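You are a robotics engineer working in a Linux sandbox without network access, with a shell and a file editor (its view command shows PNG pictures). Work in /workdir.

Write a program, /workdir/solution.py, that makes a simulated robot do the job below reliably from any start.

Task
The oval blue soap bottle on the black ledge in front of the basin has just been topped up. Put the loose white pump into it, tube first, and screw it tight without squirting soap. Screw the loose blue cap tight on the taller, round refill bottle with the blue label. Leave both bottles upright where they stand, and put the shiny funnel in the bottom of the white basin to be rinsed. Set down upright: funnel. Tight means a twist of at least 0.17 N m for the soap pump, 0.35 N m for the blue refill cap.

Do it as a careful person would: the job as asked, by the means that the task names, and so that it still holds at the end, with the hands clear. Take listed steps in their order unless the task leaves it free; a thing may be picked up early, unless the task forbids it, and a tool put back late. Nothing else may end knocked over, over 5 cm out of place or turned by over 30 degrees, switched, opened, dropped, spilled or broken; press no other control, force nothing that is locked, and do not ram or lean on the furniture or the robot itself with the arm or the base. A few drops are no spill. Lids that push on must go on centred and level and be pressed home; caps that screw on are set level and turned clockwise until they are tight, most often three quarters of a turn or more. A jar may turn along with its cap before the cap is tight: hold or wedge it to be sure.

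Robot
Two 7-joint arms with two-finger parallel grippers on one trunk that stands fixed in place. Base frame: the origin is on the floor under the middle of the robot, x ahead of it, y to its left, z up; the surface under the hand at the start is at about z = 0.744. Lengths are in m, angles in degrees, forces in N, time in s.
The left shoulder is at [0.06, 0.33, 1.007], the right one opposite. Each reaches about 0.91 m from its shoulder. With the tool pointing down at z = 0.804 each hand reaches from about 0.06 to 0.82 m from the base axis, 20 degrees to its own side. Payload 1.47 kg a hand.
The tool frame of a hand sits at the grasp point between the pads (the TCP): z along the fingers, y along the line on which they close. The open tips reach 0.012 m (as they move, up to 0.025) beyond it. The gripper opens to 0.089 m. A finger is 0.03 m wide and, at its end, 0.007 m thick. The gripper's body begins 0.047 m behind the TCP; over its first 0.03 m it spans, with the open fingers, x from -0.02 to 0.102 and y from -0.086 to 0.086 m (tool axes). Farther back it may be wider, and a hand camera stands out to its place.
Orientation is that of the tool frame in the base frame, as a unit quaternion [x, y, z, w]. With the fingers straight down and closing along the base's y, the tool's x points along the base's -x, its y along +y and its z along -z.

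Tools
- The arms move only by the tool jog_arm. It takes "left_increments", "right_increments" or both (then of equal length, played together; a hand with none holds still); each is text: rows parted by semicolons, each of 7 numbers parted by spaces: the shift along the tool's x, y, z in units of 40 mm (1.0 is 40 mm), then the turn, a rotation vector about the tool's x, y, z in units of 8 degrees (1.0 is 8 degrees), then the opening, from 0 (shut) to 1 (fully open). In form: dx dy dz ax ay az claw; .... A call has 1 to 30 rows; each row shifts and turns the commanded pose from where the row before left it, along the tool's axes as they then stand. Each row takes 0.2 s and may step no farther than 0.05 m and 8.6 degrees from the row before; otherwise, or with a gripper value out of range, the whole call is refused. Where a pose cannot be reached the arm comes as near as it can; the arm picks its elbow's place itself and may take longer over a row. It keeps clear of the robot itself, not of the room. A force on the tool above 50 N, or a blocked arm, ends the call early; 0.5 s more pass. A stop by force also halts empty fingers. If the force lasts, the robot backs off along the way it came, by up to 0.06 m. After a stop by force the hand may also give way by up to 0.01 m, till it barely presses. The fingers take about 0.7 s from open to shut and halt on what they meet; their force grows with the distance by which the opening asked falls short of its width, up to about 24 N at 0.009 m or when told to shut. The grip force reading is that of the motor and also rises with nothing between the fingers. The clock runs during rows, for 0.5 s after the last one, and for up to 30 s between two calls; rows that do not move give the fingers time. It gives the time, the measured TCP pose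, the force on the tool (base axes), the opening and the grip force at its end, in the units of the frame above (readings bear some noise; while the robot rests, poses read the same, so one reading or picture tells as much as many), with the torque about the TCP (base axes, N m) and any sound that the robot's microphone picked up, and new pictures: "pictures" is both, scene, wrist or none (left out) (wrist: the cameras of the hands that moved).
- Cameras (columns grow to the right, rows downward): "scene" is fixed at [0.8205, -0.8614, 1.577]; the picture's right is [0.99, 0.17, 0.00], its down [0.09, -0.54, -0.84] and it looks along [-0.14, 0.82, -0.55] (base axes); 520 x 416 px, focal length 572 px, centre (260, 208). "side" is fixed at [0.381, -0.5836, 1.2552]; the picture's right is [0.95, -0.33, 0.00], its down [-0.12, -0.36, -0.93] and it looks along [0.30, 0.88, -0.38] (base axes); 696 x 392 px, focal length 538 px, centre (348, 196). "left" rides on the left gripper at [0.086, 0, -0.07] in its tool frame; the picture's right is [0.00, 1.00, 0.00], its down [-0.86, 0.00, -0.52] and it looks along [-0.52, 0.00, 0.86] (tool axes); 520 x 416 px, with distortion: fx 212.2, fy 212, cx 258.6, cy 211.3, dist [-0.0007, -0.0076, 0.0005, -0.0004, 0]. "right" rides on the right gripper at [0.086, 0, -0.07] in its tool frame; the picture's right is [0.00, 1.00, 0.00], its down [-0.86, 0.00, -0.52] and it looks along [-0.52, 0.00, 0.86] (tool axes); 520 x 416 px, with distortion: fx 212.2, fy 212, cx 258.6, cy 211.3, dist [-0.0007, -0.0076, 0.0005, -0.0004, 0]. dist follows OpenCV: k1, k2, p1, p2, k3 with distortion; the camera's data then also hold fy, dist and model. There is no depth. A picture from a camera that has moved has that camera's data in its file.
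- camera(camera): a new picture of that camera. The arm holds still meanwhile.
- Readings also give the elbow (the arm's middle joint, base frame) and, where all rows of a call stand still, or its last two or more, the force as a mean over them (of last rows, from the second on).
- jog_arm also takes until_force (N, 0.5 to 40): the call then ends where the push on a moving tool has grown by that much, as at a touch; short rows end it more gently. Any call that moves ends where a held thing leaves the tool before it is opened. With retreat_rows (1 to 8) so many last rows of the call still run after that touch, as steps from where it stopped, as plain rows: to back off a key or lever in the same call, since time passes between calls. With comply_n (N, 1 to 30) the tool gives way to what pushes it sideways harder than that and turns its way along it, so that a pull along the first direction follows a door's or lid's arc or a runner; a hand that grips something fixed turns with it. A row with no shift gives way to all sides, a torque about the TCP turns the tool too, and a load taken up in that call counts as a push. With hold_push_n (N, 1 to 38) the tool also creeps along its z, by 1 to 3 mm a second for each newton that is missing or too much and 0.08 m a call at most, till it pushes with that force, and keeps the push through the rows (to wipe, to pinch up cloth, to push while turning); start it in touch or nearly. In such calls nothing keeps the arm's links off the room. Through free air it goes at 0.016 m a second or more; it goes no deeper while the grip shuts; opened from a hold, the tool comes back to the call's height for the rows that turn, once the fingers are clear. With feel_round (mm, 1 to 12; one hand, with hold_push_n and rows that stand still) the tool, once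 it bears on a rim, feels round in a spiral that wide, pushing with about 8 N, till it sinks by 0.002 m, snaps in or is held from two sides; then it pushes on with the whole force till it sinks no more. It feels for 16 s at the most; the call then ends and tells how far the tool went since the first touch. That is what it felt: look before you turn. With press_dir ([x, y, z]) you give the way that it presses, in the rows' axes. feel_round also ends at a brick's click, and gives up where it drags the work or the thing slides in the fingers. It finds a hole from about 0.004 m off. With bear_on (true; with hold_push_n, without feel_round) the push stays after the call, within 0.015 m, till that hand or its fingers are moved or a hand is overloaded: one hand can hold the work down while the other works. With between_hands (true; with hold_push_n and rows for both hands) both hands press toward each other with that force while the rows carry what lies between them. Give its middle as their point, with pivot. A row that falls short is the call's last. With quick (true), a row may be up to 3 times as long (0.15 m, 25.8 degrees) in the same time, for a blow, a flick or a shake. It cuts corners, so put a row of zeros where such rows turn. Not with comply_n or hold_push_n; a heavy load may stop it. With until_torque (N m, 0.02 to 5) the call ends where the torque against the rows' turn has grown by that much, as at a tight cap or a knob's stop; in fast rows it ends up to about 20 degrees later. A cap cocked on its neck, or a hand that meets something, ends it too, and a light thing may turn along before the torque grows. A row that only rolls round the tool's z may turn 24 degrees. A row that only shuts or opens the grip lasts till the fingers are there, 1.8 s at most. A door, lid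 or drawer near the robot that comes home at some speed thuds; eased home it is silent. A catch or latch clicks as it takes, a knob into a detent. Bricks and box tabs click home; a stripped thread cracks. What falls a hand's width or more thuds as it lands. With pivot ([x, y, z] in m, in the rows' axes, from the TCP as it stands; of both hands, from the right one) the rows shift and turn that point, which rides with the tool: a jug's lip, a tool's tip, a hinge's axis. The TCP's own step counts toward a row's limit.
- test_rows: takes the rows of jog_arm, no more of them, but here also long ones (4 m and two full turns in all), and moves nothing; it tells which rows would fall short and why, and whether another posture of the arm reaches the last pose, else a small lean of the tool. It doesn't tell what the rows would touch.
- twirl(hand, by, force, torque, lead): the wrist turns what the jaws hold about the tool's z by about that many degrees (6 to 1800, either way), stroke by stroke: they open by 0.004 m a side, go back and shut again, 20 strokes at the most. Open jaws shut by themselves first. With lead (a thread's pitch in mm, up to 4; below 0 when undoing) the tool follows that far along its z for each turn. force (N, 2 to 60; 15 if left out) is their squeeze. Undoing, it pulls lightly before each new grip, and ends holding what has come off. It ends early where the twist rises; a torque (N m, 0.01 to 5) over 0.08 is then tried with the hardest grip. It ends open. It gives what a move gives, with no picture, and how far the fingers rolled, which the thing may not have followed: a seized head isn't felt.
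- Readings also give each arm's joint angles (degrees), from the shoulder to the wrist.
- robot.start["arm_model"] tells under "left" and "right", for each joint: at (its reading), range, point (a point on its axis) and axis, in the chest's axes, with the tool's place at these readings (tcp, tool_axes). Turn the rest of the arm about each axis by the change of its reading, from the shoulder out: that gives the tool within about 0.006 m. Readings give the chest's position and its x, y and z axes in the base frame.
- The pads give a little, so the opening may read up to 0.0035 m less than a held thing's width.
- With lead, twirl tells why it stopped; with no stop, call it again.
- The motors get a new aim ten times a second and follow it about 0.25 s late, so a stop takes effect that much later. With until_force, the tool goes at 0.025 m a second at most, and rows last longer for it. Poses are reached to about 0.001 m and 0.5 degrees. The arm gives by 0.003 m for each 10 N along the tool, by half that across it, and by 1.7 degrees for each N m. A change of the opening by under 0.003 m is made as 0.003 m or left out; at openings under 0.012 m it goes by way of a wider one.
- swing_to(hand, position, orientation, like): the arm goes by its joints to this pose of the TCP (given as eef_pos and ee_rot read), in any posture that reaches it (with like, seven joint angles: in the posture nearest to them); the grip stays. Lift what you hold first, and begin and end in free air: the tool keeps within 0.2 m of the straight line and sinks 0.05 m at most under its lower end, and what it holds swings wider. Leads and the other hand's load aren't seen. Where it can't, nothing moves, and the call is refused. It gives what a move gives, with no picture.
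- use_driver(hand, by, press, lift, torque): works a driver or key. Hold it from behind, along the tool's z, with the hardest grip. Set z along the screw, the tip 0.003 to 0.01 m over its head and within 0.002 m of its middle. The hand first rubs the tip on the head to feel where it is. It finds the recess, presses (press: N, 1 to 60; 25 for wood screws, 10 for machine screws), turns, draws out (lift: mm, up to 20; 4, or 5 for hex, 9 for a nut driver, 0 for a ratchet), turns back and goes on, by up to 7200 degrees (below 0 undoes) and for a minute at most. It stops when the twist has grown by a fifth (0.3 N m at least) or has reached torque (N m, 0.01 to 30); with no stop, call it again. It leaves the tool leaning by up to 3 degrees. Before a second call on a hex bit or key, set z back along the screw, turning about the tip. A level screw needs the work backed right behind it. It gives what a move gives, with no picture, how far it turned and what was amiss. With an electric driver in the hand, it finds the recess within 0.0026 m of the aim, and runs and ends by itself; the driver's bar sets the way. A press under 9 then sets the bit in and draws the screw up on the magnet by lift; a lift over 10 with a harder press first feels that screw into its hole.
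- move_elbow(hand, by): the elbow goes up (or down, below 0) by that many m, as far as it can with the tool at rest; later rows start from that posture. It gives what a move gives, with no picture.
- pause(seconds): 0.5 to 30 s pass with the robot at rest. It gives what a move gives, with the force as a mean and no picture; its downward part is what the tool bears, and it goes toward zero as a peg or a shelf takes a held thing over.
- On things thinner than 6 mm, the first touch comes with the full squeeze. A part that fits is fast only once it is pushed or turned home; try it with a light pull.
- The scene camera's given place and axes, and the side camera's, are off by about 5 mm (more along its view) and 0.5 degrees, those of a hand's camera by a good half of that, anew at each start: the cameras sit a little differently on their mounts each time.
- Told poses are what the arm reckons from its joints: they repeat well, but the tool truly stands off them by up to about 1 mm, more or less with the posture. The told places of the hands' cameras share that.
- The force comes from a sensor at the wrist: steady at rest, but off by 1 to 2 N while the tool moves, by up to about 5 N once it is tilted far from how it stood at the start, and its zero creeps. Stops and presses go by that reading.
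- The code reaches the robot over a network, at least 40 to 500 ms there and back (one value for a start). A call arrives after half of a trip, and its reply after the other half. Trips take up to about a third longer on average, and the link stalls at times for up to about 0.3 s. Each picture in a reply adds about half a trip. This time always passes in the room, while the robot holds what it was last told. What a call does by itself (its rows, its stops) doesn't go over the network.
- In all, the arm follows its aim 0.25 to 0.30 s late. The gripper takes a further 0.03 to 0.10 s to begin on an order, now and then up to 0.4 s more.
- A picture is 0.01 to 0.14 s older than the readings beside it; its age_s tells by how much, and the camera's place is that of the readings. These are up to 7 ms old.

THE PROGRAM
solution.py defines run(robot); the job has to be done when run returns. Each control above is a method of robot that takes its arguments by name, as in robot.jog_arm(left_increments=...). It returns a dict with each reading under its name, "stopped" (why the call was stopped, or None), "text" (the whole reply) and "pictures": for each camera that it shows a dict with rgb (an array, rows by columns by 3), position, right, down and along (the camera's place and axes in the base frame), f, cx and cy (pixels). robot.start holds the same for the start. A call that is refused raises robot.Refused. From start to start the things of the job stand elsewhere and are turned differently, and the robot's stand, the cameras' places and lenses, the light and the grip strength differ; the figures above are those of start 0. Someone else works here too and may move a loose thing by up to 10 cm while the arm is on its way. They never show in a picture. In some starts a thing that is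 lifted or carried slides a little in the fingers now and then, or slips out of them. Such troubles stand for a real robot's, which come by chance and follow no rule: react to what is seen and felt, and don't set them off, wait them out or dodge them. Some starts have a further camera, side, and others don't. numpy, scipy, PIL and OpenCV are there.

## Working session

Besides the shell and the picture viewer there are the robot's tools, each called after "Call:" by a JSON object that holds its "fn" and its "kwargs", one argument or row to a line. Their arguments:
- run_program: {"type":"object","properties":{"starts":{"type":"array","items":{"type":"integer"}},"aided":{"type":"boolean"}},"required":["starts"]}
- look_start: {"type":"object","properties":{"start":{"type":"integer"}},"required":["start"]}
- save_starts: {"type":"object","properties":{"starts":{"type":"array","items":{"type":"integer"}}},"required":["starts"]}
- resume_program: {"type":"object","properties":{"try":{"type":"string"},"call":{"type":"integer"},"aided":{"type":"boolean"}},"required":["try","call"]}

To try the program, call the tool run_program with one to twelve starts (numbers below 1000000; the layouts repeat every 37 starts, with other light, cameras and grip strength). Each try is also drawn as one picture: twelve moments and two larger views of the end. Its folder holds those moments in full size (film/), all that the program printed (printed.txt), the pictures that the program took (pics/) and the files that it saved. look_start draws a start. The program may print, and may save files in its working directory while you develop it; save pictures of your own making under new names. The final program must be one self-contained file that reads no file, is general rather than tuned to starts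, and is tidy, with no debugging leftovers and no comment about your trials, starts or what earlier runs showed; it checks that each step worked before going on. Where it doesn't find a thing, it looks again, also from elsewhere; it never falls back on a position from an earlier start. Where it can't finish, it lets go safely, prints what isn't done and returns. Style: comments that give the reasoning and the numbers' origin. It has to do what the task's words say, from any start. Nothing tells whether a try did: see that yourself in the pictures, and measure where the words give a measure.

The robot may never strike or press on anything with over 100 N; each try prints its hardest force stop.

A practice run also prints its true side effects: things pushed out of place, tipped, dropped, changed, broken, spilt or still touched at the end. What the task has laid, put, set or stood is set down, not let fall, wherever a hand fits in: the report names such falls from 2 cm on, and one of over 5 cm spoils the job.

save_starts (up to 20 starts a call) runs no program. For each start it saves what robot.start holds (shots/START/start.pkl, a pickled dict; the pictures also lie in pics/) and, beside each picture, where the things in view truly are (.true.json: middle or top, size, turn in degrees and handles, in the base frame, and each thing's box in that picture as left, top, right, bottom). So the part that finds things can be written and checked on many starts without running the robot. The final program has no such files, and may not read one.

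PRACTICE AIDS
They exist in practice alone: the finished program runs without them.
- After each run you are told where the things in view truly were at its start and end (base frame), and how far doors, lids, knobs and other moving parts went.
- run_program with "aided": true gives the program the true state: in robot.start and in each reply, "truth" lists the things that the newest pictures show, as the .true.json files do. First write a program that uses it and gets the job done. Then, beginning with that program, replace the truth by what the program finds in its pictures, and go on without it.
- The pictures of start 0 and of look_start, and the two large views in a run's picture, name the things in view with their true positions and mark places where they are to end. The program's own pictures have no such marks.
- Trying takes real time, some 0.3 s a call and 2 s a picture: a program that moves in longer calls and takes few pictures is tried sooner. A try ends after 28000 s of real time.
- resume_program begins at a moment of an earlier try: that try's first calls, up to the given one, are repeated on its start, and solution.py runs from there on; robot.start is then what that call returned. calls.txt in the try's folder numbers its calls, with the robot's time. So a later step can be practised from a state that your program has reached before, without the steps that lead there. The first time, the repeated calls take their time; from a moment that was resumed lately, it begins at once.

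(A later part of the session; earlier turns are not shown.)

```bash
cd /workdir; cat dev/parts/30_rig.py dev/parts/35_view.py
```

```text
POSTURE_RANGE = np.radians([(-110, -60, -110, 0, -150, -80, -175), (110, 100, 110, 160, 150, 130, 175)])
TRAVEL_COST = np.array([1, 1, 1, 1, 0.7, 0.7, 0.2])
LEAST_GAP = 0.003
WIDTH = {"pump": 0.0285, "cap": 0.033, "funnel": 0.0105, "soap": 0.079, "refill": 0.0645}
REST = {"left": np.radians([-42, -38, 30, 100, 15, 108, 0]), "right": np.radians([5, -30, 0, 110, 0, 100, 0])}


class Rig:
    """The robot with what it knows of its surroundings."""

    def __init__(self, robot):
        self.robot = robot
        self.reading = robot.start
        self.arms = {hand: Arm(robot.start, hand) for hand in OTHER}
        self.claw = {hand: 1.0 for hand in OTHER}
        self.held = {hand: None for hand in OTHER}
        self.room = None
        self.things = {}
        self.taken_from = None
        self.random = np.random.default_rng(0)

    def tool(self, hand):
        return pose(self.reading[hand + "_eef_pos"], Rotation.from_quat(self.reading[hand + "_ee_rot"]).as_matrix())

    def joints(self, hand):
        return np.radians(self.reading[hand + "_joint angles"])

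    def opening(self, hand):
        return self.reading[hand + "_gripper_width"]

    def force(self, hand):
        return np.array(self.reading[hand + "_contact_force"])

    def twist(self, hand):
        return self.reading[hand + "_wrist_torque"][2]

    def call(self, control, **arguments):
        self.reading = getattr(self.robot, control)(**arguments)
        for hand, held in self.held.items():
            if held and self.claw[hand] == 0 and self.opening(hand) < 0.5 * WIDTH[held[0]]:
                self.held[hand] = None
                del self.things[held[0]]
                raise Dropped("the %s slipped out of the fingers" % held[0])
        return self.reading["stopped"]

    def holding(self, hand):
        return self.tool(hand) @ self.held[hand][1]

    def carried(self, hand, opening=None, held=None):
        balls = hand_balls(self.opening(hand) if opening is None else opening)
        held = held or self.held[hand]
        return np.r_[balls, balls_of(*held)] if held else balls

    def gaps(self, hand, centres, radii, ignore):
        other = OTHER[hand]
        near, sizes = self.arms[other].balls(self.joints(other)[None], self.carried(other))
        in_hand = [held[0] for held in self.held.values() if held]
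        near = np.vstack([np.c_[near[0], sizes]] + [balls_of(name, T) for name, T in self.things.items()
                                                    if name not in ignore and name not in in_hand])
        gaps = (cdist(centres.reshape(-1, 3), near[:, :3]) - near[:, 3]).min(1).reshape(len(centres), -1) - radii
        return np.minimum(gaps, room_clearance(self.room, centres, radii))

    def clearance(self, hand, Q, carried, ignore=()):
        centres, radii = self.arms[hand].balls(Q, carried)
        own = np.linalg.norm(centres[:, 14:, None] - centres[:, None, :9], axis=3) - radii[14:, None] - radii[:9]
        return np.minimum(self.gaps(hand, centres, radii, ignore).min(1), own.min((1, 2)) - 0.054)

    def rate(self, hand, Q, poses, carried, ignore=()):
        """Follows the poses from each posture as jog_arm does; gives the last postures and the least margins."""
        arm = self.arms[hand]
        margin = np.full(len(Q), 0.02)
        Q = Q.copy()
        for T in [poses[0]] + [T for A, B in zip(poses, poses[1:]) for T in between(A, B, 0.025, 15)]:
            live = margin > -0.01
            if not live.any():
                break
            Q[live], ease = arm.solve(Q[live], T, 4)
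            spare = np.degrees(np.minimum(Q[live] - arm.low, arm.high - Q[live]).min(1)) - 3
            bent = np.degrees(Q[live, 3]) - 27
            margin[live] = np.min([margin[live], self.clearance(hand, Q[live], carried, ignore),
                                   spare / 500, bent / 1000, (ease - 0.03) / 2], 0)
        return Q, margin

    def postures(self, hand, T, n=60):
        arm = self.arms[hand]
        seeds = np.r_[self.joints(hand)[None], self.random.uniform(*POSTURE_RANGE, (n, 7))]
        Q, ease = arm.solve(seeds, T, 30)
        return Q[(ease > 0) & np.all((POSTURE_RANGE[0] <= Q) & (Q <= POSTURE_RANGE[1]), 1)]

    def choose(self, hand, options, carried, ignore=()):
        """Of options (penalty, poses), the one and the posture with the best margin: (margin, index, posture)."""
        bounds = []
        for penalty, poses in options:
            centres = np.array([place(T, carried[:, :3]) for T in poses])
            bounds.append(min(0.02, self.gaps(hand, centres, carried[:, 3], ignore).min()))
        best = (-np.inf, -1, None, None)
        for index in sorted(range(len(options)), key=lambda i: options[i][0] - bounds[i]):
            penalty, poses = options[index]
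            if bounds[index] < LEAST_GAP or bounds[index] - penalty < best[0] + 0.004:
                continue
            Q = self.postures(hand, poses[0])
            if len(Q):
                margin = self.rate(hand, Q, poses, carried, ignore)[1]
                travel = np.linalg.norm((Q - self.joints(hand)) * TRAVEL_COST, axis=1)
                score = margin - penalty - 0.002 * travel - (margin < LEAST_GAP)
                i = np.argmax(score)
                if score[i] > best[0]:
                    best = (score[i], margin[i], index, Q[i])
        return best[1:]

    def route(self, hand, goal, margin):
        arm, carried, start = self.arms[hand], self.carried(hand), self.joints(hand)
        ends = np.array([start, goal])
        least = np.minimum(self.clearance(hand, ends, carried), 0.02) - 0.003
        lowest = arm.forward(ends)[0][:, 2].min() - 0.02

        def free(a, b):
            Q = np.linspace(a, b, 2 + int(np.abs(b - a).sum() / 0.05))
            need = np.minimum((least + 0.05 * np.linalg.norm(Q[:, None] - ends, axis=2)).min(1), margin)
            return arm.forward(Q)[0][:, 2].min() > lowest and all((self.clearance(hand, Q[k::4], carried) > need[k::4]).all() for k in range(min(4, len(Q))))

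        if free(start, goal):
            return [goal]
        trees = [[[start]], [[goal]]]
        for attempt in range(400):
            mine, theirs = trees[attempt % 2], trees[1 - attempt % 2]
            aim = np.clip(start + self.random.uniform() * (goal - start) + self.random.normal(0, 0.15 + attempt / 300, 7),
                          arm.low + 0.1, arm.high - 0.1)
            branch = min(mine, key=lambda way: np.linalg.norm(way[-1] - aim))
            new = branch[-1] + (aim - branch[-1]) * min(1, 0.7 / np.linalg.norm(aim - branch[-1]))
            if not free(branch[-1], new):
                continue
            mine.append(branch + [new])
            link = min(theirs, key=lambda way: np.linalg.norm(way[-1] - new))
            if free(new, link[-1]):
                way = (mine[-1] + link[::-1])[::-1 if attempt % 2 else 1]
                short, i = [], 0
                while i < len(way) - 1:
                    i = next(j for j in range(len(way) - 1, i, -1) if j == i + 1 or free(way[i], way[j]))
                    short.append(way[i])
                return short
        return None

    def swing(self, hand, goal):
        for margin in (0.02, 0.015, 0.01, 0.007):
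            way = self.route(hand, goal, margin) or []
            hops = [q for a, b in zip([self.joints(hand)] + way, way)
                    for q in np.linspace(a, b, 2 + int(np.abs(b - a)[:6].max() / 0.8))[1:]]
            if hops and all(self.hop(hand, q) for q in hops):
                return True
        return False

    def hop(self, hand, q):
        tcp, R = self.arms[hand].forward(q[None])[:2]
        try:
            stopped = self.call("swing_to", hand=hand, position=list(tcp[0]), like=list(np.degrees(q)),
                                orientation=list(Rotation.from_matrix(R[0]).as_quat()))
        except self.robot.Refused:
            poses = [self.tool(hand), pose(tcp[0], R[0])]
            if self.rate(hand, self.joints(hand)[None], poses, self.carried(hand))[1][0] < 0.005:
                return False
            stopped = self.jog(hand, poses[1:])
        if stopped:
            raise Unfinished(stopped)
        return np.abs(self.joints(hand) - q).max() < 0.25

    def jog(self, hand, poses, opening=None, step=0.03, degrees=8, rest=0, **options):
        if opening is not None:
            self.claw[hand] = opening / OPEN
        path = [self.tool(hand)]
        for T in poses:
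            path += between(path[-1], T, step, degrees)
        path = path[1:] + [path[-1]] * rest
        while path:
            A, rows = self.tool(hand), []
            while path and len(rows) < 29:
                for B in between(A, path.pop(0), 0.045, 8.5):
                    D = np.linalg.inv(A) @ B
                    spin = Rotation.from_matrix(D[:3, :3]).as_rotvec(degrees=True)
                    rows.append(" ".join("%.5f" % v for v in [*D[:3, 3] / 0.04, *spin / 8, self.claw[hand]]))
                    A = B
            stopped = self.call("jog_arm", **{hand + "_increments": "; ".join(rows)}, **options)
            if stopped:
                return stopped
        return None

    def move(self, hand, poses, opening=None, **options):
        stopped = self.jog(hand, poses, opening, **options)
        if stopped:
            raise Unfinished("the %s arm was %s" % (hand, stopped))

    def settle(self, hand, T):
        for attempt in range(3):
            self.move(hand, [T], step=0.015)
            if np.linalg.norm(self.tool(hand)[:3, 3] - T[:3, 3]) < 0.0007:
                return

    def grip(self, hand, opening):
        self.move(hand, [], opening, rest=1)
        return self.opening(hand)

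    def go(self, hand, options, opening=None, ignore=()):
        """Brings the hand to the first pose of the best option, in a posture fit for the rest; gives its poses."""
        carried = self.carried(hand, opening)
        if opening is not None and opening < self.opening(hand) - 0.002:
            self.grip(hand, opening)
        for attempt in range(5):
            margin, index, q = self.choose(hand, options, carried, ignore)
            if margin < LEAST_GAP:
                continue
            poses, now = options[index][1], self.carried(hand)
            start, goal = self.tool(hand), poses[0]
            need = min(0.015, self.clearance(hand, np.array([self.joints(hand), q]), now).min() - 0.003)
            top = max(start[2, 3], goal[2, 3], 0.98)
            for vias in ([], [backed(start, 0.04), backed(goal, 0.04)], [shifted(T, (top - T[2, 3]) * UP) for T in (start, goal)]):
                Q, on_the_way = self.rate(hand, self.joints(hand)[None], [start] + vias + [goal], now)
                if on_the_way[0] > need and self.rate(hand, Q, poses, carried, ignore)[1][0] > 0.7 * margin:
                    self.move(hand, vias + [goal])
                    break
            else:
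                if not self.swing(hand, q):
                    continue
            self.move(hand, [goal], opening)
            if self.rate(hand, self.joints(hand)[None], poses, carried, ignore)[1][0] > 0.5 * margin:
                return poses
        raise Unfinished("the %s arm finds no free way" % hand)

    def lift(self, hand, height, ignore=()):
        balls, poses = self.carried(hand), [self.tool(hand)]
        nudges = np.array([(x, y, a) for x in (0, -1, 1) for y in (0, -1, 1) for a in (0, -1, 1)])
        while poses[-1][2, 3] < poses[0][2, 3] + height:
            rise = 0.003 if len(poses) < 4 else 0.01
            tries = [shifted(about(poses[-1][:3, 3], 1.5 * a) @ poses[-1], [0.003 * x, 0.003 * y, rise]) for x, y, a in nudges]
            gaps = self.gaps(hand, np.array([place(T, balls[:, :3]) for T in tries]), balls[:, 3], ignore)
            cost = np.sum(np.maximum(0, 0.012 - gaps) ** 3, 1) + 3e-8 * np.abs(nudges).sum(1)
            poses.append(tries[np.argmin(cost)])
        self.move(hand, poses[1:])

    def picture(self, camera):
        return self.robot.camera(camera=camera)["pictures"][camera]


class View:
    """A picture, the camera that took it, and what hides the things from that camera."""

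    def __init__(self, picture, mount=np.eye(4)):
        axes = Rotation.from_matrix(np.column_stack([picture[k] for k in ("right", "down", "along")])).as_matrix()
        self.camera = pose(picture["position"], axes) @ mount
        self.focal = np.array([picture["f"], picture.get("fy", picture["f"])])
        self.centre = np.array([picture["cx"], picture["cy"]])
        self.lens = picture.get("dist", np.zeros(5))
        rgb = np.asarray(picture["rgb"], np.float32)
        root = np.sqrt((rgb + 3) / (np.percentile(rgb, 95, axis=(0, 1)).astype(np.float32) + 3))
        looks = np.dstack([root.mean(2), root[..., 2] - root[..., 0]])
        self.looks = {reach: cv2.GaussianBlur(looks, (0, 0), 0.6 * reach) for reach in (1, 2, 4, 8)}
        self.cover = np.full(rgb.shape[:2], 9, np.float32)
        self.cover[:3] = self.cover[-3:] = self.cover[:, :3] = self.cover[:, -3:] = 0

    def project(self, P):
        """Pixels and depths; what is behind the camera or far off its axis gets a depth of 99."""
        C = (P - self.camera[:3, 3]) @ self.camera[:3, :3]
        depth = np.maximum(C[..., 2], 0.01)
        x, y = np.clip(C[..., 0] / depth, -2.5, 2.5), np.clip(C[..., 1] / depth, -2.5, 2.5)
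        k1, k2, p1, p2, k3 = self.lens
        r = np.minimum(x * x + y * y, 3)
        bulge = 1 + r * (k1 + r * (k2 + r * k3))
        u = x * bulge + 2 * p1 * x * y + p2 * (r + 2 * x * x)
        v = y * bulge + 2 * p2 * x * y + p1 * (r + 2 * y * y)
        return (np.stack([u, v], -1) * self.focal + self.centre).astype(np.float32), np.where(C[..., 2] > 0.01, depth, 99)

    def hide(self, parts, cover=None):
        """Enters convex parts into the map of the nearest thing at each pixel."""
        cover = self.cover if cover is None else cover
        for part in parts:
            pixels, depth = self.project(part)
            if np.median(depth) < 9:
                layer = np.full_like(cover, 9)
                hull = cv2.convexHull(np.rint(pixels).astype(np.int32))
                cv2.fillConvexPoly(layer, hull, float(np.median(depth)))
                cv2.polylines(layer, [hull], True, float(np.median(depth)), 4)
                np.minimum(cover, layer, out=cover)
        return cover

    def outline(self, shape, T, spacing):
        """Samples of the outline of a shape at T: points in its own frame, outward normals in the picture, looks."""
        hulls, samples = [], []
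        for points, look in shape:
            pixels = self.project(place(T, points))[0]
            order = cv2.convexHull(pixels, returnPoints=False)[:, 0]
            order = np.r_[order, order[0]]
            sides = np.diff(pixels[order], axis=0)
            way = np.r_[0, np.cumsum(np.linalg.norm(sides, axis=1))]
            marks = np.arange(spacing / 2, way[-1], spacing)
            along = sides[np.searchsorted(way, marks) - 1]
            hulls.append(pixels[order])
            samples.append(np.column_stack([*(np.interp(marks, way, c) for c in np.c_[points, pixels][order].T),
                                            along[:, ::-1] * (1, -1) / np.linalg.norm(along, axis=1, keepdims=True),
                                            np.tile(look, (len(marks), 1))]))
        kept = [row for i, rows in enumerate(samples) for row in rows
                if np.ptp(shape[i][0][:, 2]) == 0 or all(cv2.pointPolygonTest(hull, tuple(row[3:5] + row[5:7]), False) < 0
                                                         for j, hull in enumerate(hulls) if j != i)]
        kept = np.reshape(kept, (-1, 10))
        return kept[:, :3], kept[:, 5:7].astype(np.float32), kept[:, 7:].astype(np.float32)

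    def support(self, outline, poses, reach, cover):
        """For each pose and sample: how well an edge there shows (-1 to 1), and whether the sample is in sight."""
        points, normals, look = outline
        pixels, depth = self.project(points @ poses[:, :3, :3].transpose(0, 2, 1) + poses[:, None, :3, 3])
        inner, outer = (cv2.remap(self.looks[reach], pixels + side * reach * normals, None, cv2.INTER_LINEAR) for side in (-1, 1))
        step = inner - outer
        edge = step[..., 0] * look[:, 0] + step[..., 1] * look[:, 1] + np.abs(step[..., 0]) * look[:, 2]
        return edge / (np.abs(edge) + 0.1), cv2.remap(cover, pixels, None, cv2.INTER_NEAREST) > depth


def moved(T, steps, frame):
    """T shifted (m) and turned (radians) by each row of steps, along and about the axes of `frame`."""
    D = np.tile(np.eye(4), (len(steps), 1, 1))
    D[:, :3, :3], D[:, :3, 3] = Rotation.from_rotvec(steps[:, 3:]).as_matrix(), steps[:, :3]
    return frame @ D @ np.linalg.inv(frame) @ T


def fit(shape, start, spread, views, frame=None, reaches=(4, 2, 1), covers=None):
    """The pose near `start` whose outline the views show best, and the mean support of what is in sight of it."""
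    frame = pose(start[:3, 3]) if frame is None else frame
    spread = np.array(spread, float) * np.repeat([0.001, math.pi / 180], 3)
    covers = covers or [view.cover for view in views]
    random = np.random.default_rng(0)
    best, scatter = np.zeros(6), np.eye(6)
    for reach in reaches:
        T = moved(start, best[None] * spread, frame)[0]
        outlines = [view.outline(shape, T, 1 + reach) for view in views]
        for round_ in range(7 if reach == 1 else 3):
            tries = best + random.normal(size=(160, 6)) @ np.linalg.cholesky(scatter).T * (spread > 0)
            poses = moved(start, tries * spread, frame)
            score = -0.25 * np.sum(tries ** 2, 1)
            for view, outline, cover in zip(views, outlines, covers):
                if len(outline[0]):
                    edges, seen = view.support(outline, poses, reach, cover)
                    score += (edges - 0.2) * seen @ np.ones(len(outline[0]))
            elite = tries[np.argsort(-score)[:20]]
            scatter = 0.25 * scatter + 0.75 * (elite - best).T @ (elite - best) / len(elite) + 1e-6 * np.eye(6)
            best = elite.mean(0)
    T = moved(start, best[None] * spread, frame)[0]
    edges = [np.extract(*view.support(outline, T[None], 1, cover)[::-1])
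             for view, outline, cover in zip(views, outlines, covers) if len(outline[0])]
    return T, np.concatenate([[]] + edges)
```

```bash
cd /workdir; cat dev/parts/50_steps.py; cat dev/run_aided.py dev/stubs.py dev/devtail.py dev/exp.sh dev/vis.py
```

```text
MOUTH_Z = {"soap": 0.866, "refill": 0.916}
SEAT_Z = {"pump": 0.8645, "cap": 0.9055}
TIGHT = {"pump": 0.17, "cap": 0.35}
PITCH = 0.003
GRIP_Z = {"pump": -0.006, "cap": 0.002, "funnel": 0.052}
FACINGS = range(-180, 180, 15)
RISE = {"pump": 0.06, "cap": 0.03}
TUBE_TIP = np.array([-0.006, 0, -0.1095])


def face_basin(rig, hand):
    options = []
    for facing in range(-45, 46, 15):
        for lean in (80, 65, 50):
            R = tool_axes(facing, lean)
            options.append((abs(facing) * 1e-4, [rig.room @ pose([0, 0, BASIN_Z] - 0.23 * R @ unit([-0.086, 0, 0.07]), R)]))
    rig.go(hand, options, 0.05)
    return rig.picture(hand)


def overview(rig, hand, y):
    options = [(abs(facing) * 1e-4 + 0.1 * up, [rig.room @ pose([-0.36, y, 1.02 + up], tool_axes(facing, 40))])
               for facing in (0, -20, 20, -40, 40) for up in (0, 0.05)]
    rig.go(hand, options)
    return rig.picture(hand)


def park(rig):
    for hand in sorted(OTHER, key=lambda hand: -rig.clearance(hand, REST[hand][None], rig.carried(hand))[0]):
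        rig.swing(hand, REST[hand])


def survey(rig):
    views = []
    park(rig)
    for hand, y in (("left", 0.06), ("right", -0.13)):
        calibrate(rig, hand, face_basin(rig, hand))
        views.append(overview(rig, hand, y))
        if hand == "left":
            rig.swing(hand, REST[hand])
    for name in ("soap", "refill", "pump", "cap", "funnel"):
        if not seek(rig, name, views):
            search(rig, "right", name)


def search(rig, hand, name):
    for y in (0.05, -0.12) if hand == "left" else (-0.12, 0.02, -0.3):
        if seek(rig, name, [overview(rig, hand, y)]):
            return
    raise Unfinished("the %s is nowhere to be seen" % name)


def collar_grips(P):
    """Ways to pinch the lying pump's collar: (penalty, tool pose)."""
    x = unit(P[:3, 2] * [1, 1, 0])
    grips = []
    for roll in (0, 10, -10, 15, -15, 20, -20, 25, -25):
        for lean in (0, -5, 5, -10, 10):
            R = turn(x, roll) @ tool_axes(azimuth(x), lean)
            corners = np.array([(a, b, 0) for a in (-0.015, 0.015) for b in (-0.025, 0.025)]) @ R.T
            centre = P[:3, 3] + 0.005 * x
            depth = min(0.011, (centre[2] + corners[:, 2].min() - LEDGE_Z - 0.0007) / -R[2, 2])
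            if depth > 0.003:
                grips.append((1.2 * (0.011 - depth), pose(centre + (depth - tip_reach(0.032)) * R[:, 2], R)))
    return grips


def side_grip(foot, facing, lean, width):
    """A pinch on something round and upright, with the fingers' lowest corner level with `foot`."""
    R = tool_axes(facing, lean)
    return pose(foot + 0.015 * (lean - 45) / 45 * heading(facing) + R @ [0.015, 0, -tip_reach(width)], R)


def round_grips(rig, hand, name, goals, use, ignore=()):
    """Ways to pinch a round thing, as a function of its pose; each lean is rated by the room it leaves at the goals."""
    def grips(foot, lean):
        return [side_grip(foot + GRIP_Z[name] * UP, facing, lean, WIDTH[name]) for facing in FACINGS]

    room = {lean: rig.choose(hand, [(0, use(G)) for goal in goals for G in grips(goal, lean)],
                             hand_balls(WIDTH[name] + 0.012), ignore)[0] for lean in (0, 20, 35, 50, 60, 70)}
    print("room", str({k: round(v * 1000) for k, v in room.items() if v > 0}))
    return lambda T: [(0.02 - room[lean] + lean * 1e-4, G) for lean in room if room[lean] > 0.006 for G in grips(T[:3, 3], lean)]


def take(rig, hand, name, grips, opening, lift):
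    for attempt in range(5):
        if name not in rig.things:
            search(rig, hand, name)
        planned = rig.things[name]
        options = [(penalty, [before, G, before, shifted(before, (lift - 0.03) * UP)]) for penalty, G in grips(planned)
                   for before in (backed(G, 0.06), shifted(backed(G, 0.03), 0.05 * UP))]
        before, G = rig.go(hand, options, opening, [name])[:2]
        print("lean", round(math.degrees(math.acos(-G[2, 2]))))
        for approach in (pose(0.3 * before[:3, 3] + 0.7 * G[:3, 3], G[:3, :3]), G):
            if not seek(rig, name, [rig.picture(hand)], near=True):
                break
            change = rig.things[name] @ np.linalg.inv(planned)
            if np.abs(change @ G - G)[:3].max(0) @ [0.03, 0.03, 0, 1] > 0.012:
                break
            if rig.jog(hand, [change @ approach], step=0.005, until_force=5):
                break
        else:
            if abs(rig.grip(hand, 0) - WIDTH[name]) < 0.003:
                rig.held[hand] = (name, np.linalg.inv(rig.tool(hand)) @ rig.things[name])
                rig.taken_from = rig.things[name]
                check_held(rig, hand)
                rig.lift(hand, lift)
                check_held(rig, hand)
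                return
        rig.grip(hand, opening)
        rig.move(hand, [before])
    raise Unfinished("the %s could not be gripped" % name)


def upright(rig, hand, centre, facing=None):
    """The tool pose at which the held thing stands upright with its origin at `centre`."""
    T, R = rig.tool(hand), rig.held[hand][1][:3, :3]
    level = Rotation.align_vectors([UP], [T[:3, :3] @ R[:, 2]])[0].as_matrix() @ T[:3, :3]
    if facing is not None:
        level = turn(UP, facing - 90 - azimuth(level[:, 1])) @ level
    return pose(centre - level @ rig.held[hand][1][:3, 3], level)


def release(rig, hand, opening, back):
    if rig.held[hand]:
        rig.things[rig.held[hand][0]] = rig.holding(hand)
    rig.held[hand] = None
    rig.grip(hand, opening)
    if back:
        rig.move(hand, [backed(rig.tool(hand), back)])


def axis_of(rig, bottle, z):
    return np.r_[rig.things[bottle][:2, 3], z]


def insert_pump(rig):
    hand = "right"
    take(rig, hand, "pump", collar_grips, 0.037, 0.14)
    above = MOUTH_Z["soap"] + 0.125
    options = [(abs(facing - 10) * 1e-4, [upright(rig, hand, axis_of(rig, "soap", z), facing) for z in (above, SEAT_Z["pump"])])
               for facing in range(-10, 70, 10)]
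    rig.go(hand, options, ignore=["soap"])
    for attempt in range(5):
        view = check_held(rig, hand)
        if not seek(rig, "soap", [view], near=True):
            raise Unfinished("the soap bottle is not under the pump")
        T = upright(rig, hand, axis_of(rig, "soap", above - 0.008))
        T = shifted(T, (axis_of(rig, "soap", 0) - place(T @ rig.held[hand][1], TUBE_TIP)) * [1, 1, 0])
        if np.linalg.norm(T[:3, 3] - rig.tool(hand)[:3, 3]) < 0.002:
            break
        rig.settle(hand, T)
    rig.move(hand, [shifted(T, -0.025 * UP)], step=0.005)
    for z in (0.055, 0.018):
        seek(rig, "soap", [check_held(rig, hand)], near=True)
        rig.settle(hand, upright(rig, hand, axis_of(rig, "soap", MOUTH_Z["soap"] + z)))
    seek(rig, "soap", [check_held(rig, hand)], near=True)
    rig.settle(hand, upright(rig, hand, axis_of(rig, "soap", MOUTH_Z["soap"] + 0.014)))
    rig.jog(hand, [shifted(rig.tool(hand), -0.022 * UP)], step=0.0015, until_force=3)
    release(rig, hand, 0.045, 0.06)


def hold(rig, bottle, top):
    hand = "right"
    for attempt in range(4):
        planned = rig.things[bottle]
        if bottle == "soap":
            square = (azimuth(planned[:3, 1]) + 90) % 180 - 90
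            ways = [(square + skew, z, lean) for skew in (0, 5, -5) for z in (0.783, 0.792) for lean in (90, 83)]
            penalties = [abs(facing - square) * 8e-4 + (z - 0.783) * 0.3 + (90 - lean) * 5e-4 for facing, z, lean in ways]
        else:
            ways = [(facing, z, lean) for facing in range(0, 100, 15) for z in (0.83,) for lean in (90, 83)]
            penalties = [abs(facing - 60) * 1e-4 + (90 - lean) * 5e-4 for facing, z, lean in ways]
        grips = [backed(pose(axis_of(rig, bottle, z), tool_axes(facing, lean)), 0.005) for facing, z, lean in ways]
        before, G = rig.go(hand, [(penalty, [backed(G, 0.06), G]) for penalty, G in zip(penalties, grips)], OPEN, [bottle, top])
        if not seek(rig, bottle, [rig.picture(hand)], near=True):
            search(rig, hand, bottle)
            continue
        change = rig.things[bottle] @ np.linalg.inv(planned)
        if np.abs(change @ G - G)[:3].max(0) @ [0.03, 0.03, 0, 1] > 0.012:
            continue
        rig.settle(hand, change @ before)
        if not rig.jog(hand, [change @ G], step=0.005, until_force=5) and abs(rig.grip(hand, 0) - WIDTH[bottle]) < 0.005:
            seek(rig, bottle, [rig.picture(hand)], near=True)
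            return
        release(rig, hand, OPEN, 0.06)
    raise Unfinished("the %s bottle could not be held" % bottle)


def seat(rig, hand, top, bottle):
    """Lowers the held top over the neck."""
    for attempt in range(4):
        rig.settle(hand, upright(rig, hand, axis_of(rig, bottle, SEAT_Z[top] + 0.014)))
        rig.picture("right")
        rig.jog(hand, [shifted(rig.tool(hand), -0.018 * UP)], step=0.0015, until_force=3)
        if rig.holding(hand)[2, 3] > SEAT_Z[top] + 0.003:
            rig.jog(hand, [], rest=2, hold_push_n=8, feel_round=4, press_dir=list(-rig.tool(hand)[2, :3]))
        rig.picture("right")
        if rig.holding(hand)[2, 3] < SEAT_Z[top] + 0.003:
            return
        rig.move(hand, [shifted(rig.tool(hand), 0.004 * UP)])
    raise Unfinished("the %s does not go over the neck" % top)


def free_turn(rig, hand, centre, sense, opening, ignore):
    """How many degrees the hand can turn about the upright through `centre`."""
    Q, T, carried = rig.joints(hand)[None], rig.tool(hand), hand_balls(opening)
    for degrees in range(0, 300, 10):
        Q, margin = rig.rate(hand, Q, [about(centre, sense * (degrees + 10)) @ T], carried, ignore)
        if margin[0] < LEAST_GAP - 0.001:
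            return degrees
    return 300


def stroke(rig, hand, top, centre, limit, zero):
    """Turns the gripped top clockwise by up to `limit` degrees; gives the degrees turned and the twist it bears."""
    start, turned, twists = rig.tool(hand), 0, []
    while turned < limit - 2:
        snug = len(twists) > 0 and (len(twists) < 3 or max(twists[-3:]) > 0.08)
        if not snug:
            twists = []
        marks = np.arange(turned, min(limit, turned + (3 if snug else 120)), 5)[1:]
        poses = [shifted(about(centre, -a) @ start, -PITCH * a / 360 * UP) for a in [*marks, min(limit, turned + (3 if snug else 120))]]
        before = azimuth(rig.tool(hand)[:3, 1])
        stopped = rig.jog(hand, poses, rest=2, **({} if snug else {"until_torque": 0.12}))
        turned += (before - azimuth(rig.tool(hand)[:3, 1]) + 90) % 360 - 90
        twist = rig.twist(hand) - zero
        if snug or stopped or twist > 0.1:
            twists.append(twist)
        if len(twists) > 1 and min(twists[-2:]) > 1.35 * TIGHT[top] or len(twists) > 18:
            break
    return turned, np.median(twists[-3:]) if twists else 0.0


def strokes(G, centre, degrees, rise):
    return [shifted(G, rise * UP), G] + [about(centre, -a) @ G for a in np.linspace(0, degrees, 1 + math.ceil(degrees / 20))[1:]]


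def regrip(rig, hand, top, bottle):
    """Takes the top that sits on the bottle from above, in a posture that leaves room to turn it."""
    P = rig.things[top]
    if top == "pump":
        ways = [(azimuth(P[:3, 0]) + a, 0) for a in (0, 180)]
    else:
        ways = [(facing, lean) for facing in range(-180, 180, 20) for lean in (0, 20, 35)]
    options = [((180 - degrees) * 5e-5 + lean * 1e-4,
                strokes(side_grip(P[:3, 3] + GRIP_Z[top] * UP, facing, lean, WIDTH[top]), P[:3, 3], degrees, RISE[top]))
               for facing, lean in ways for degrees in (180, 100, 60)]
    G = rig.go(hand, options, WIDTH[top] + 0.01, [top, bottle])[1]
    check_seated(rig, top, bottle, [rig.picture(hand), rig.picture(OTHER[hand])])
    rig.settle(hand, shifted(G, rig.things[top][:3, 3] - P[:3, 3]))
    if abs(rig.grip(hand, 0) - WIDTH[top]) > 0.003:
        raise Unfinished("the %s is not between the fingers" % top)
    rig.held[hand] = (top, np.linalg.inv(rig.tool(hand)) @ rig.things[top])


def screw(rig, hand, top, bottle):
    total, opening = 0, WIDTH[top] + 0.01
    for attempt in range(14):
        if not rig.held[hand]:
            regrip(rig, hand, top, bottle)
        if total == 0 and rig.holding(hand)[2, 3] > SEAT_Z[top] + 0.003:
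            seat(rig, hand, top, bottle)
        centre = rig.holding(hand)[:3, 3]
        turned, twist = stroke(rig, hand, top, centre, free_turn(rig, hand, centre, -1, opening, [top, bottle]), 0.0)
        total += turned
        print("stroke", turned, total, twist)
        release(rig, hand, opening, 0)
        rig.move(hand, [shifted(rig.tool(hand), RISE[top] * UP)])
        if twist > 1.15 * TIGHT[top]:
            return
    raise Unfinished("the %s does not get tight" % top)


def sits_on(rig, top, bottle):
    return top in rig.things and np.linalg.norm(rig.things[top][:3, 3] - axis_of(rig, bottle, SEAT_Z[top])) < 0.02


def close_soap(rig):
    if not sits_on(rig, "pump", "soap"):
        insert_pump(rig)
    hold(rig, "soap", "pump")
    screw(rig, "left", "pump", "soap")
    release(rig, "right", OPEN, 0.07)


def close_refill(rig):
    hold(rig, "refill", "cap")
    hand, ignore = "left", ["cap", "refill"]
    centre = axis_of(rig, "refill", SEAT_Z["cap"])
    if not sits_on(rig, "cap", "refill"):
        take(rig, hand, "cap", round_grips(rig, hand, "cap", [centre], lambda G: strokes(G, centre, 60, 0.04), ignore), 0.045, 0.04)
        rig.go(hand, [((180 - degrees) * 5e-5, strokes(upright(rig, hand, centre, facing), centre, degrees, 0.04))
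                      for facing in FACINGS for degrees in (180, 100, 60)], ignore=ignore)
        seek(rig, "refill", [check_held(rig, hand), rig.picture("right")], near=True)
    screw(rig, hand, "cap", "refill")
    release(rig, "right", OPEN, 0.07)


def rinse_funnel(rig):
    hand = "left"
    spots = [place(rig.room, [x, y, BASIN_Z]) for x in (-0.03, 0.01) for y in (0.073, -0.073)]
    take(rig, hand, "funnel", round_grips(rig, hand, "funnel", spots, lambda G: [shifted(G, 0.1 * UP), G, backed(G, 0.05)]), 0.024, 0.15)
    options = [(0, [shifted(G, 0.1 * UP), shifted(G, 0.004 * UP)]) for spot in spots for facing in FACINGS for G in [upright(rig, hand, spot, facing)]]
    G = rig.go(hand, options)[1]
    check_held(rig, hand)
    rig.move(hand, [shifted(G, 0.012 * UP)], step=0.015)
    rig.jog(hand, [shifted(G, -0.015 * UP)], step=0.0015, until_force=2.5)
    rig.picture(hand)
    release(rig, hand, 0.04, 0.06)
    rig.picture(hand)
    rig.lift(hand, 0.06)
    rig.picture(hand)


def let_go(rig):
    for hand in OTHER:
        if rig.held[hand]:
            name, grip = rig.held[hand]
            rig.things[name] = rig.holding(hand)
            if not any(sits_on(rig, name, bottle) for top, bottle in (("pump", "soap"), ("cap", "refill")) if top == name):
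                G = rig.taken_from @ np.linalg.inv(grip)
                rig.go(hand, [(0, [shifted(backed(G, 0.03), 0.04 * UP)])])
                rig.jog(hand, [shifted(G, 0.004 * UP), shifted(G, -0.004 * UP)], step=0.003, until_force=3)
        if rig.claw[hand] == 0:
            release(rig, hand, min(OPEN, max(0.03, rig.opening(hand) + 0.015)), 0.06)

def run(robot):
    rig = Rig(robot); note_truth(robot.start)
    t0=time.process_time()
    try:
        if 'basin' not in TRUE: rig.picture('scene')
        rig.room = pose(np.array(TRUE['basin']['top']) * [1, 1, 0])
        survey(rig)
        for step in (close_soap, close_refill, rinse_funnel):
            for attempt in range(3):
                print("== step", step.__name__, time.process_time()-t0)
                try:
                    step(rig); break
                except Unfinished as e:
                    print("!! UNFINISHED", e); rig.picture('left'); rig.picture('right'); rig.picture('scene'); say_truth(*NAMES.values())
                    let_go(rig)
    except Unfinished as e:
        print("!! GAVE UP", e)
    finally:
        print('cpu',time.process_time()-t0)
        save_log()


# ---- truth stand-ins for sight
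NAMES=dict(soap='blue soap bottle',refill='soap refill bottle',funnel='funnel',cap='blue refill cap',pump='soap pump')
NOISE=dict(cap=0.0)
def true_pose(rig,name):
    t=TRUE[NAMES[name]]
    if name=='pump':
        g=rig.things.get('pump')
        for h in OTHER:
            if rig.held[h] and rig.held[h][0]=='pump': g=rig.holding(h)
        P=true_pump(None)
        if g is not None and g[:3,0]@P[:3,0]>0.9: P=true_pump(g)
        return P
    hh=dict(soap=.061,refill=.086,funnel=.039,cap=.009)[name]; c=np.array(t['centre'])-hh*UP
    if abs(c[2]-LEDGE_Z)<0.002: c[2]=LEDGE_Z
    R=turn(UP,t['yaw']) if name in('soap','funnel') else np.eye(3)
    if name=='funnel': c=c-R@[0.0065,0,0]*FUNNEL_OFF; R=np.eye(3)
    return pose(c,R)
FUNNEL_OFF=1
def calibrate(rig,hand,view): pass
def seek(rig,name,views,near=False):
    if NAMES[name] not in TRUE: return False
    T=true_pose(rig,name)
    if name in rig.things and np.abs(T-rig.things[name])[:3,3].max()>0.003: print('!! MOVED',name,(T-rig.things[name])[:3,3],TRUE[NAMES[name]])
    rig.things[name]=T; return True
def check_held(rig,hand):
    v=rig.picture(hand); name=rig.held[hand][0]; T=true_pose(rig,name)
    if name!='pump': T=pose(T[:3,3],rig.holding(hand)[:3,:3])
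    if name=='cap': T=shifted(T,NOISE['cap']*heading(rig.random.uniform(0,360)))
    new=np.linalg.inv(rig.tool(hand))@T; print('   held moved',(new-rig.held[hand][1])[:3,3],TRUE[NAMES[name]].get('tilt')); rig.held[hand]=(name,new); return v
def check_seated(rig,top,bottle,views):
    rig.things[top]=true_pose(rig,top); rig.things[bottle]=true_pose(rig,bottle)


# ---- dev helpers
import pickle, time
np.set_printoptions(precision=4, suppress=True, linewidth=200)
LOG = []
import builtins
_LOGF = open("log.txt", "w")
def print(*a):
    builtins.print(*a, file=_LOGF); _LOGF.flush()
    if str(a[0]).startswith(("!!", "Not done")): builtins.print(" ".join(map(str, a))[:150])
TRUE = {}
def note_truth(r):
    for t in r.get("truth") or []: TRUE[t["name"]] = t
_call = Rig.call
def call(self, control, **a):
    s = _call(self, control, **a); r = self.reading; note_truth(r)
    h = a.get("hand") or ("left" if "left_increments" in a else "right")
    extra = {k: v for k, v in a.items() if k not in ("hand", "left_increments", "right_increments", "position", "orientation", "like", "pictures")}
    self.n = getattr(self, "n", 0) + 1
    print("#%d %.1f %s %s" % (self.n, r["t"], control, h), extra or "", r[h + "_eef_pos"], "q", [round(v) for v in r[h + "_joint angles"]],
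          "dq %.0f" % np.abs(np.array(a["like"]) - r[h + "_joint angles"]).max() if "like" in a else "",
          "F", r[h + "_contact_force"], "M", r[h + "_wrist_torque"], "w", r[h + "_gripper_width"], r[h + "_grip_force"], s or "",
          [l for l in r["text"].split("\n") if not l.startswith(("t:", "left_", "right_", "chest", "left joints", "right joints", "stopped in", "stops so"))] or "")
    return s
Rig.call = call
def snap(self, cam, tag=""):
    r = self.robot.camera(camera=cam); note_truth(r); self.n = getattr(self, "n", 0) + 1
    LOG.append(dict(n=self.n, tag=tag, cam=cam, pic=r["pictures"][cam], read={k: v for k, v in self.reading.items() if k not in ("pictures", "truth")}, truth=r.get("truth"),
                    things=dict(self.things), room=self.room, held=dict(self.held)))
    print("#%d snap" % self.n, cam, tag)
    return r["pictures"][cam]
Rig.picture = snap
def save_log(): pickle.dump(LOG, open("log.pkl", "wb"))
def true_world(B):
    B = np.array(B) * [1, 1, 0]; th = {}
    for k, n in dict(soap='blue soap bottle', refill='soap refill bottle', funnel='funnel').items():
        if n in TRUE: th[k] = pose([*TRUE[n]['centre'][:2], LEDGE_Z], turn(UP, TRUE[n]['yaw']))
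    th['cap'] = pose(B + [-0.266, 0.07, LEDGE_Z])
    u = heading(71.3); x = unit(heading(161.3) - 0.25 * UP)
    th['pump'] = pose(B + [-0.228, -0.055, 0.7585] - 0.0475 * u, np.column_stack([x, np.cross(-u, x), -u]))
    return pose(B), th
def say_truth(*names):
    for n in names: print("   TRUE", {k: v for k, v in TRUE.get(n, {}).items() if k in ("name", "centre", "yaw", "tilt", "foot_top_z", "now", "axis")})
def true_pump(guess):
    a = -unit(TRUE['soap pump head']['axis']); c = np.array(TRUE['soap pump']['centre']) + 0.0475 * a
    x = np.array(TRUE['soap pump head']['centre']) - c; x = unit(x - a * (x @ a))
    if guess is not None: x = guess[:3, 0]; x = unit(x - a * (x @ a))
    return pose(c, np.column_stack([x, np.cross(a, x), a]))
def true_soap():
    t = TRUE['blue soap bottle']; return pose([*t['centre'][:2], LEDGE_Z], turn(UP, t['yaw']))
def dev_pick(r):
    r.swing('left',REST['left'])
    P=r.things['pump'];lean=30;h='right'
    R=tool_axes(161.3,-lean)
    p=place(P,[0.028,0,0.037]); p[2]=LEDGE_Z+0.0015+0.0245*math.cos(math.radians(lean))+0.013*math.sin(math.radians(lean))
    p-=R[:,2]*[1,1,0]*0.018
    G=pose(p,R); inhand=np.linalg.inv(G)@P
    r.go(h,[(0,[shifted(G,-0.08*R[:,2]),G,shifted(G,[-0.02,0,0.2])])],0.024,['pump','soap'])
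    r.jog(h,[G],step=0.015); r.grip(h,0); r.held[h]=('pump',inhand)
    r.jog(h,[shifted(G,[0.003,-0.003,0.005]),shifted(G,[0.008,-0.015,0.03]),shifted(G,[-0.02,0,0.2])],step=0.015); r.picture(h,'lifted')
#!/bin/bash
cd /workdir; cat dev/parts/[0-8]*.py dev/devtail.py $STUBS - > solution.py
import glob,pickle,json,time,sys,os
for f in sorted(glob.glob('/workdir/dev/parts/[0-8]*.py')): exec(compile(open(f).read(),f,'exec'))
sys.path.insert(0,'/workdir/dev'); import cam
np.set_printoptions(precision=2,suppress=True,linewidth=200)
RUNS=sorted(d.split('/')[-1] for d in glob.glob('/workdir/runs/02[345]*') if '023_start16' not in d)
def log(run): return pickle.load(open(f'/workdir/runs/{run}/log.pkl','rb'))
def tool_of(e,h): return pose(e['read'][h+'_eef_pos'],Rotation.from_quat(e['read'][h+'_ee_rot']).as_matrix())
def overlay(pic,view,items,sc=3,g=0.7,box=None,label='',cover=None):
    im=cv2.resize((255*(pic['rgb'][:,:,::-1]/max(100,np.percentile(pic['rgb'],99))).clip(0,1)**g).astype(np.uint8),None,fx=sc,fy=sc,interpolation=cv2.INTER_CUBIC); allp=[]
    for shape,T in items:
        o=view.outline(shape,T,2.5)
        if not len(o[0]): continue
        e,s=view.support(o,T[None],1,view.cover if cover is None else cover); uv=view.project(place(T,o[0]))[0]; allp.append(uv)
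        for u,a,b in zip((uv+0.5)*sc-0.5,e[0],s[0]):
            x,y=int(round(u[0])),int(round(u[1]))
            cv2.rectangle(im,(x,y),(x+(sc>2),y+(sc>2)),(255,128,0) if not b else (0,255,0) if a>0.25 else (0,0,255),-1)
    if isinstance(box,int):
        c=np.vstack(allp).mean(0) if allp else np.array([260,208]); c=np.clip(c,box,np.array(pic['rgb'].shape[1::-1])-box); box=[c[0]-box,c[1]-box,c[0]+box,c[1]+box]
    if box is not None: im=im[int(box[1]*sc):int(box[3]*sc),int(box[0]*sc):int(box[2]*sc)].copy()
    cv2.putText(im,label,(3,12),0,0.42,(0,255,255),1); return im
def calpics():
    out=[]
    for r in RUNS:
        L=[e for e in log(r) if e['cam']!='scene']; out+=[(r,L[0]),(r,L[2])]
    return out
```

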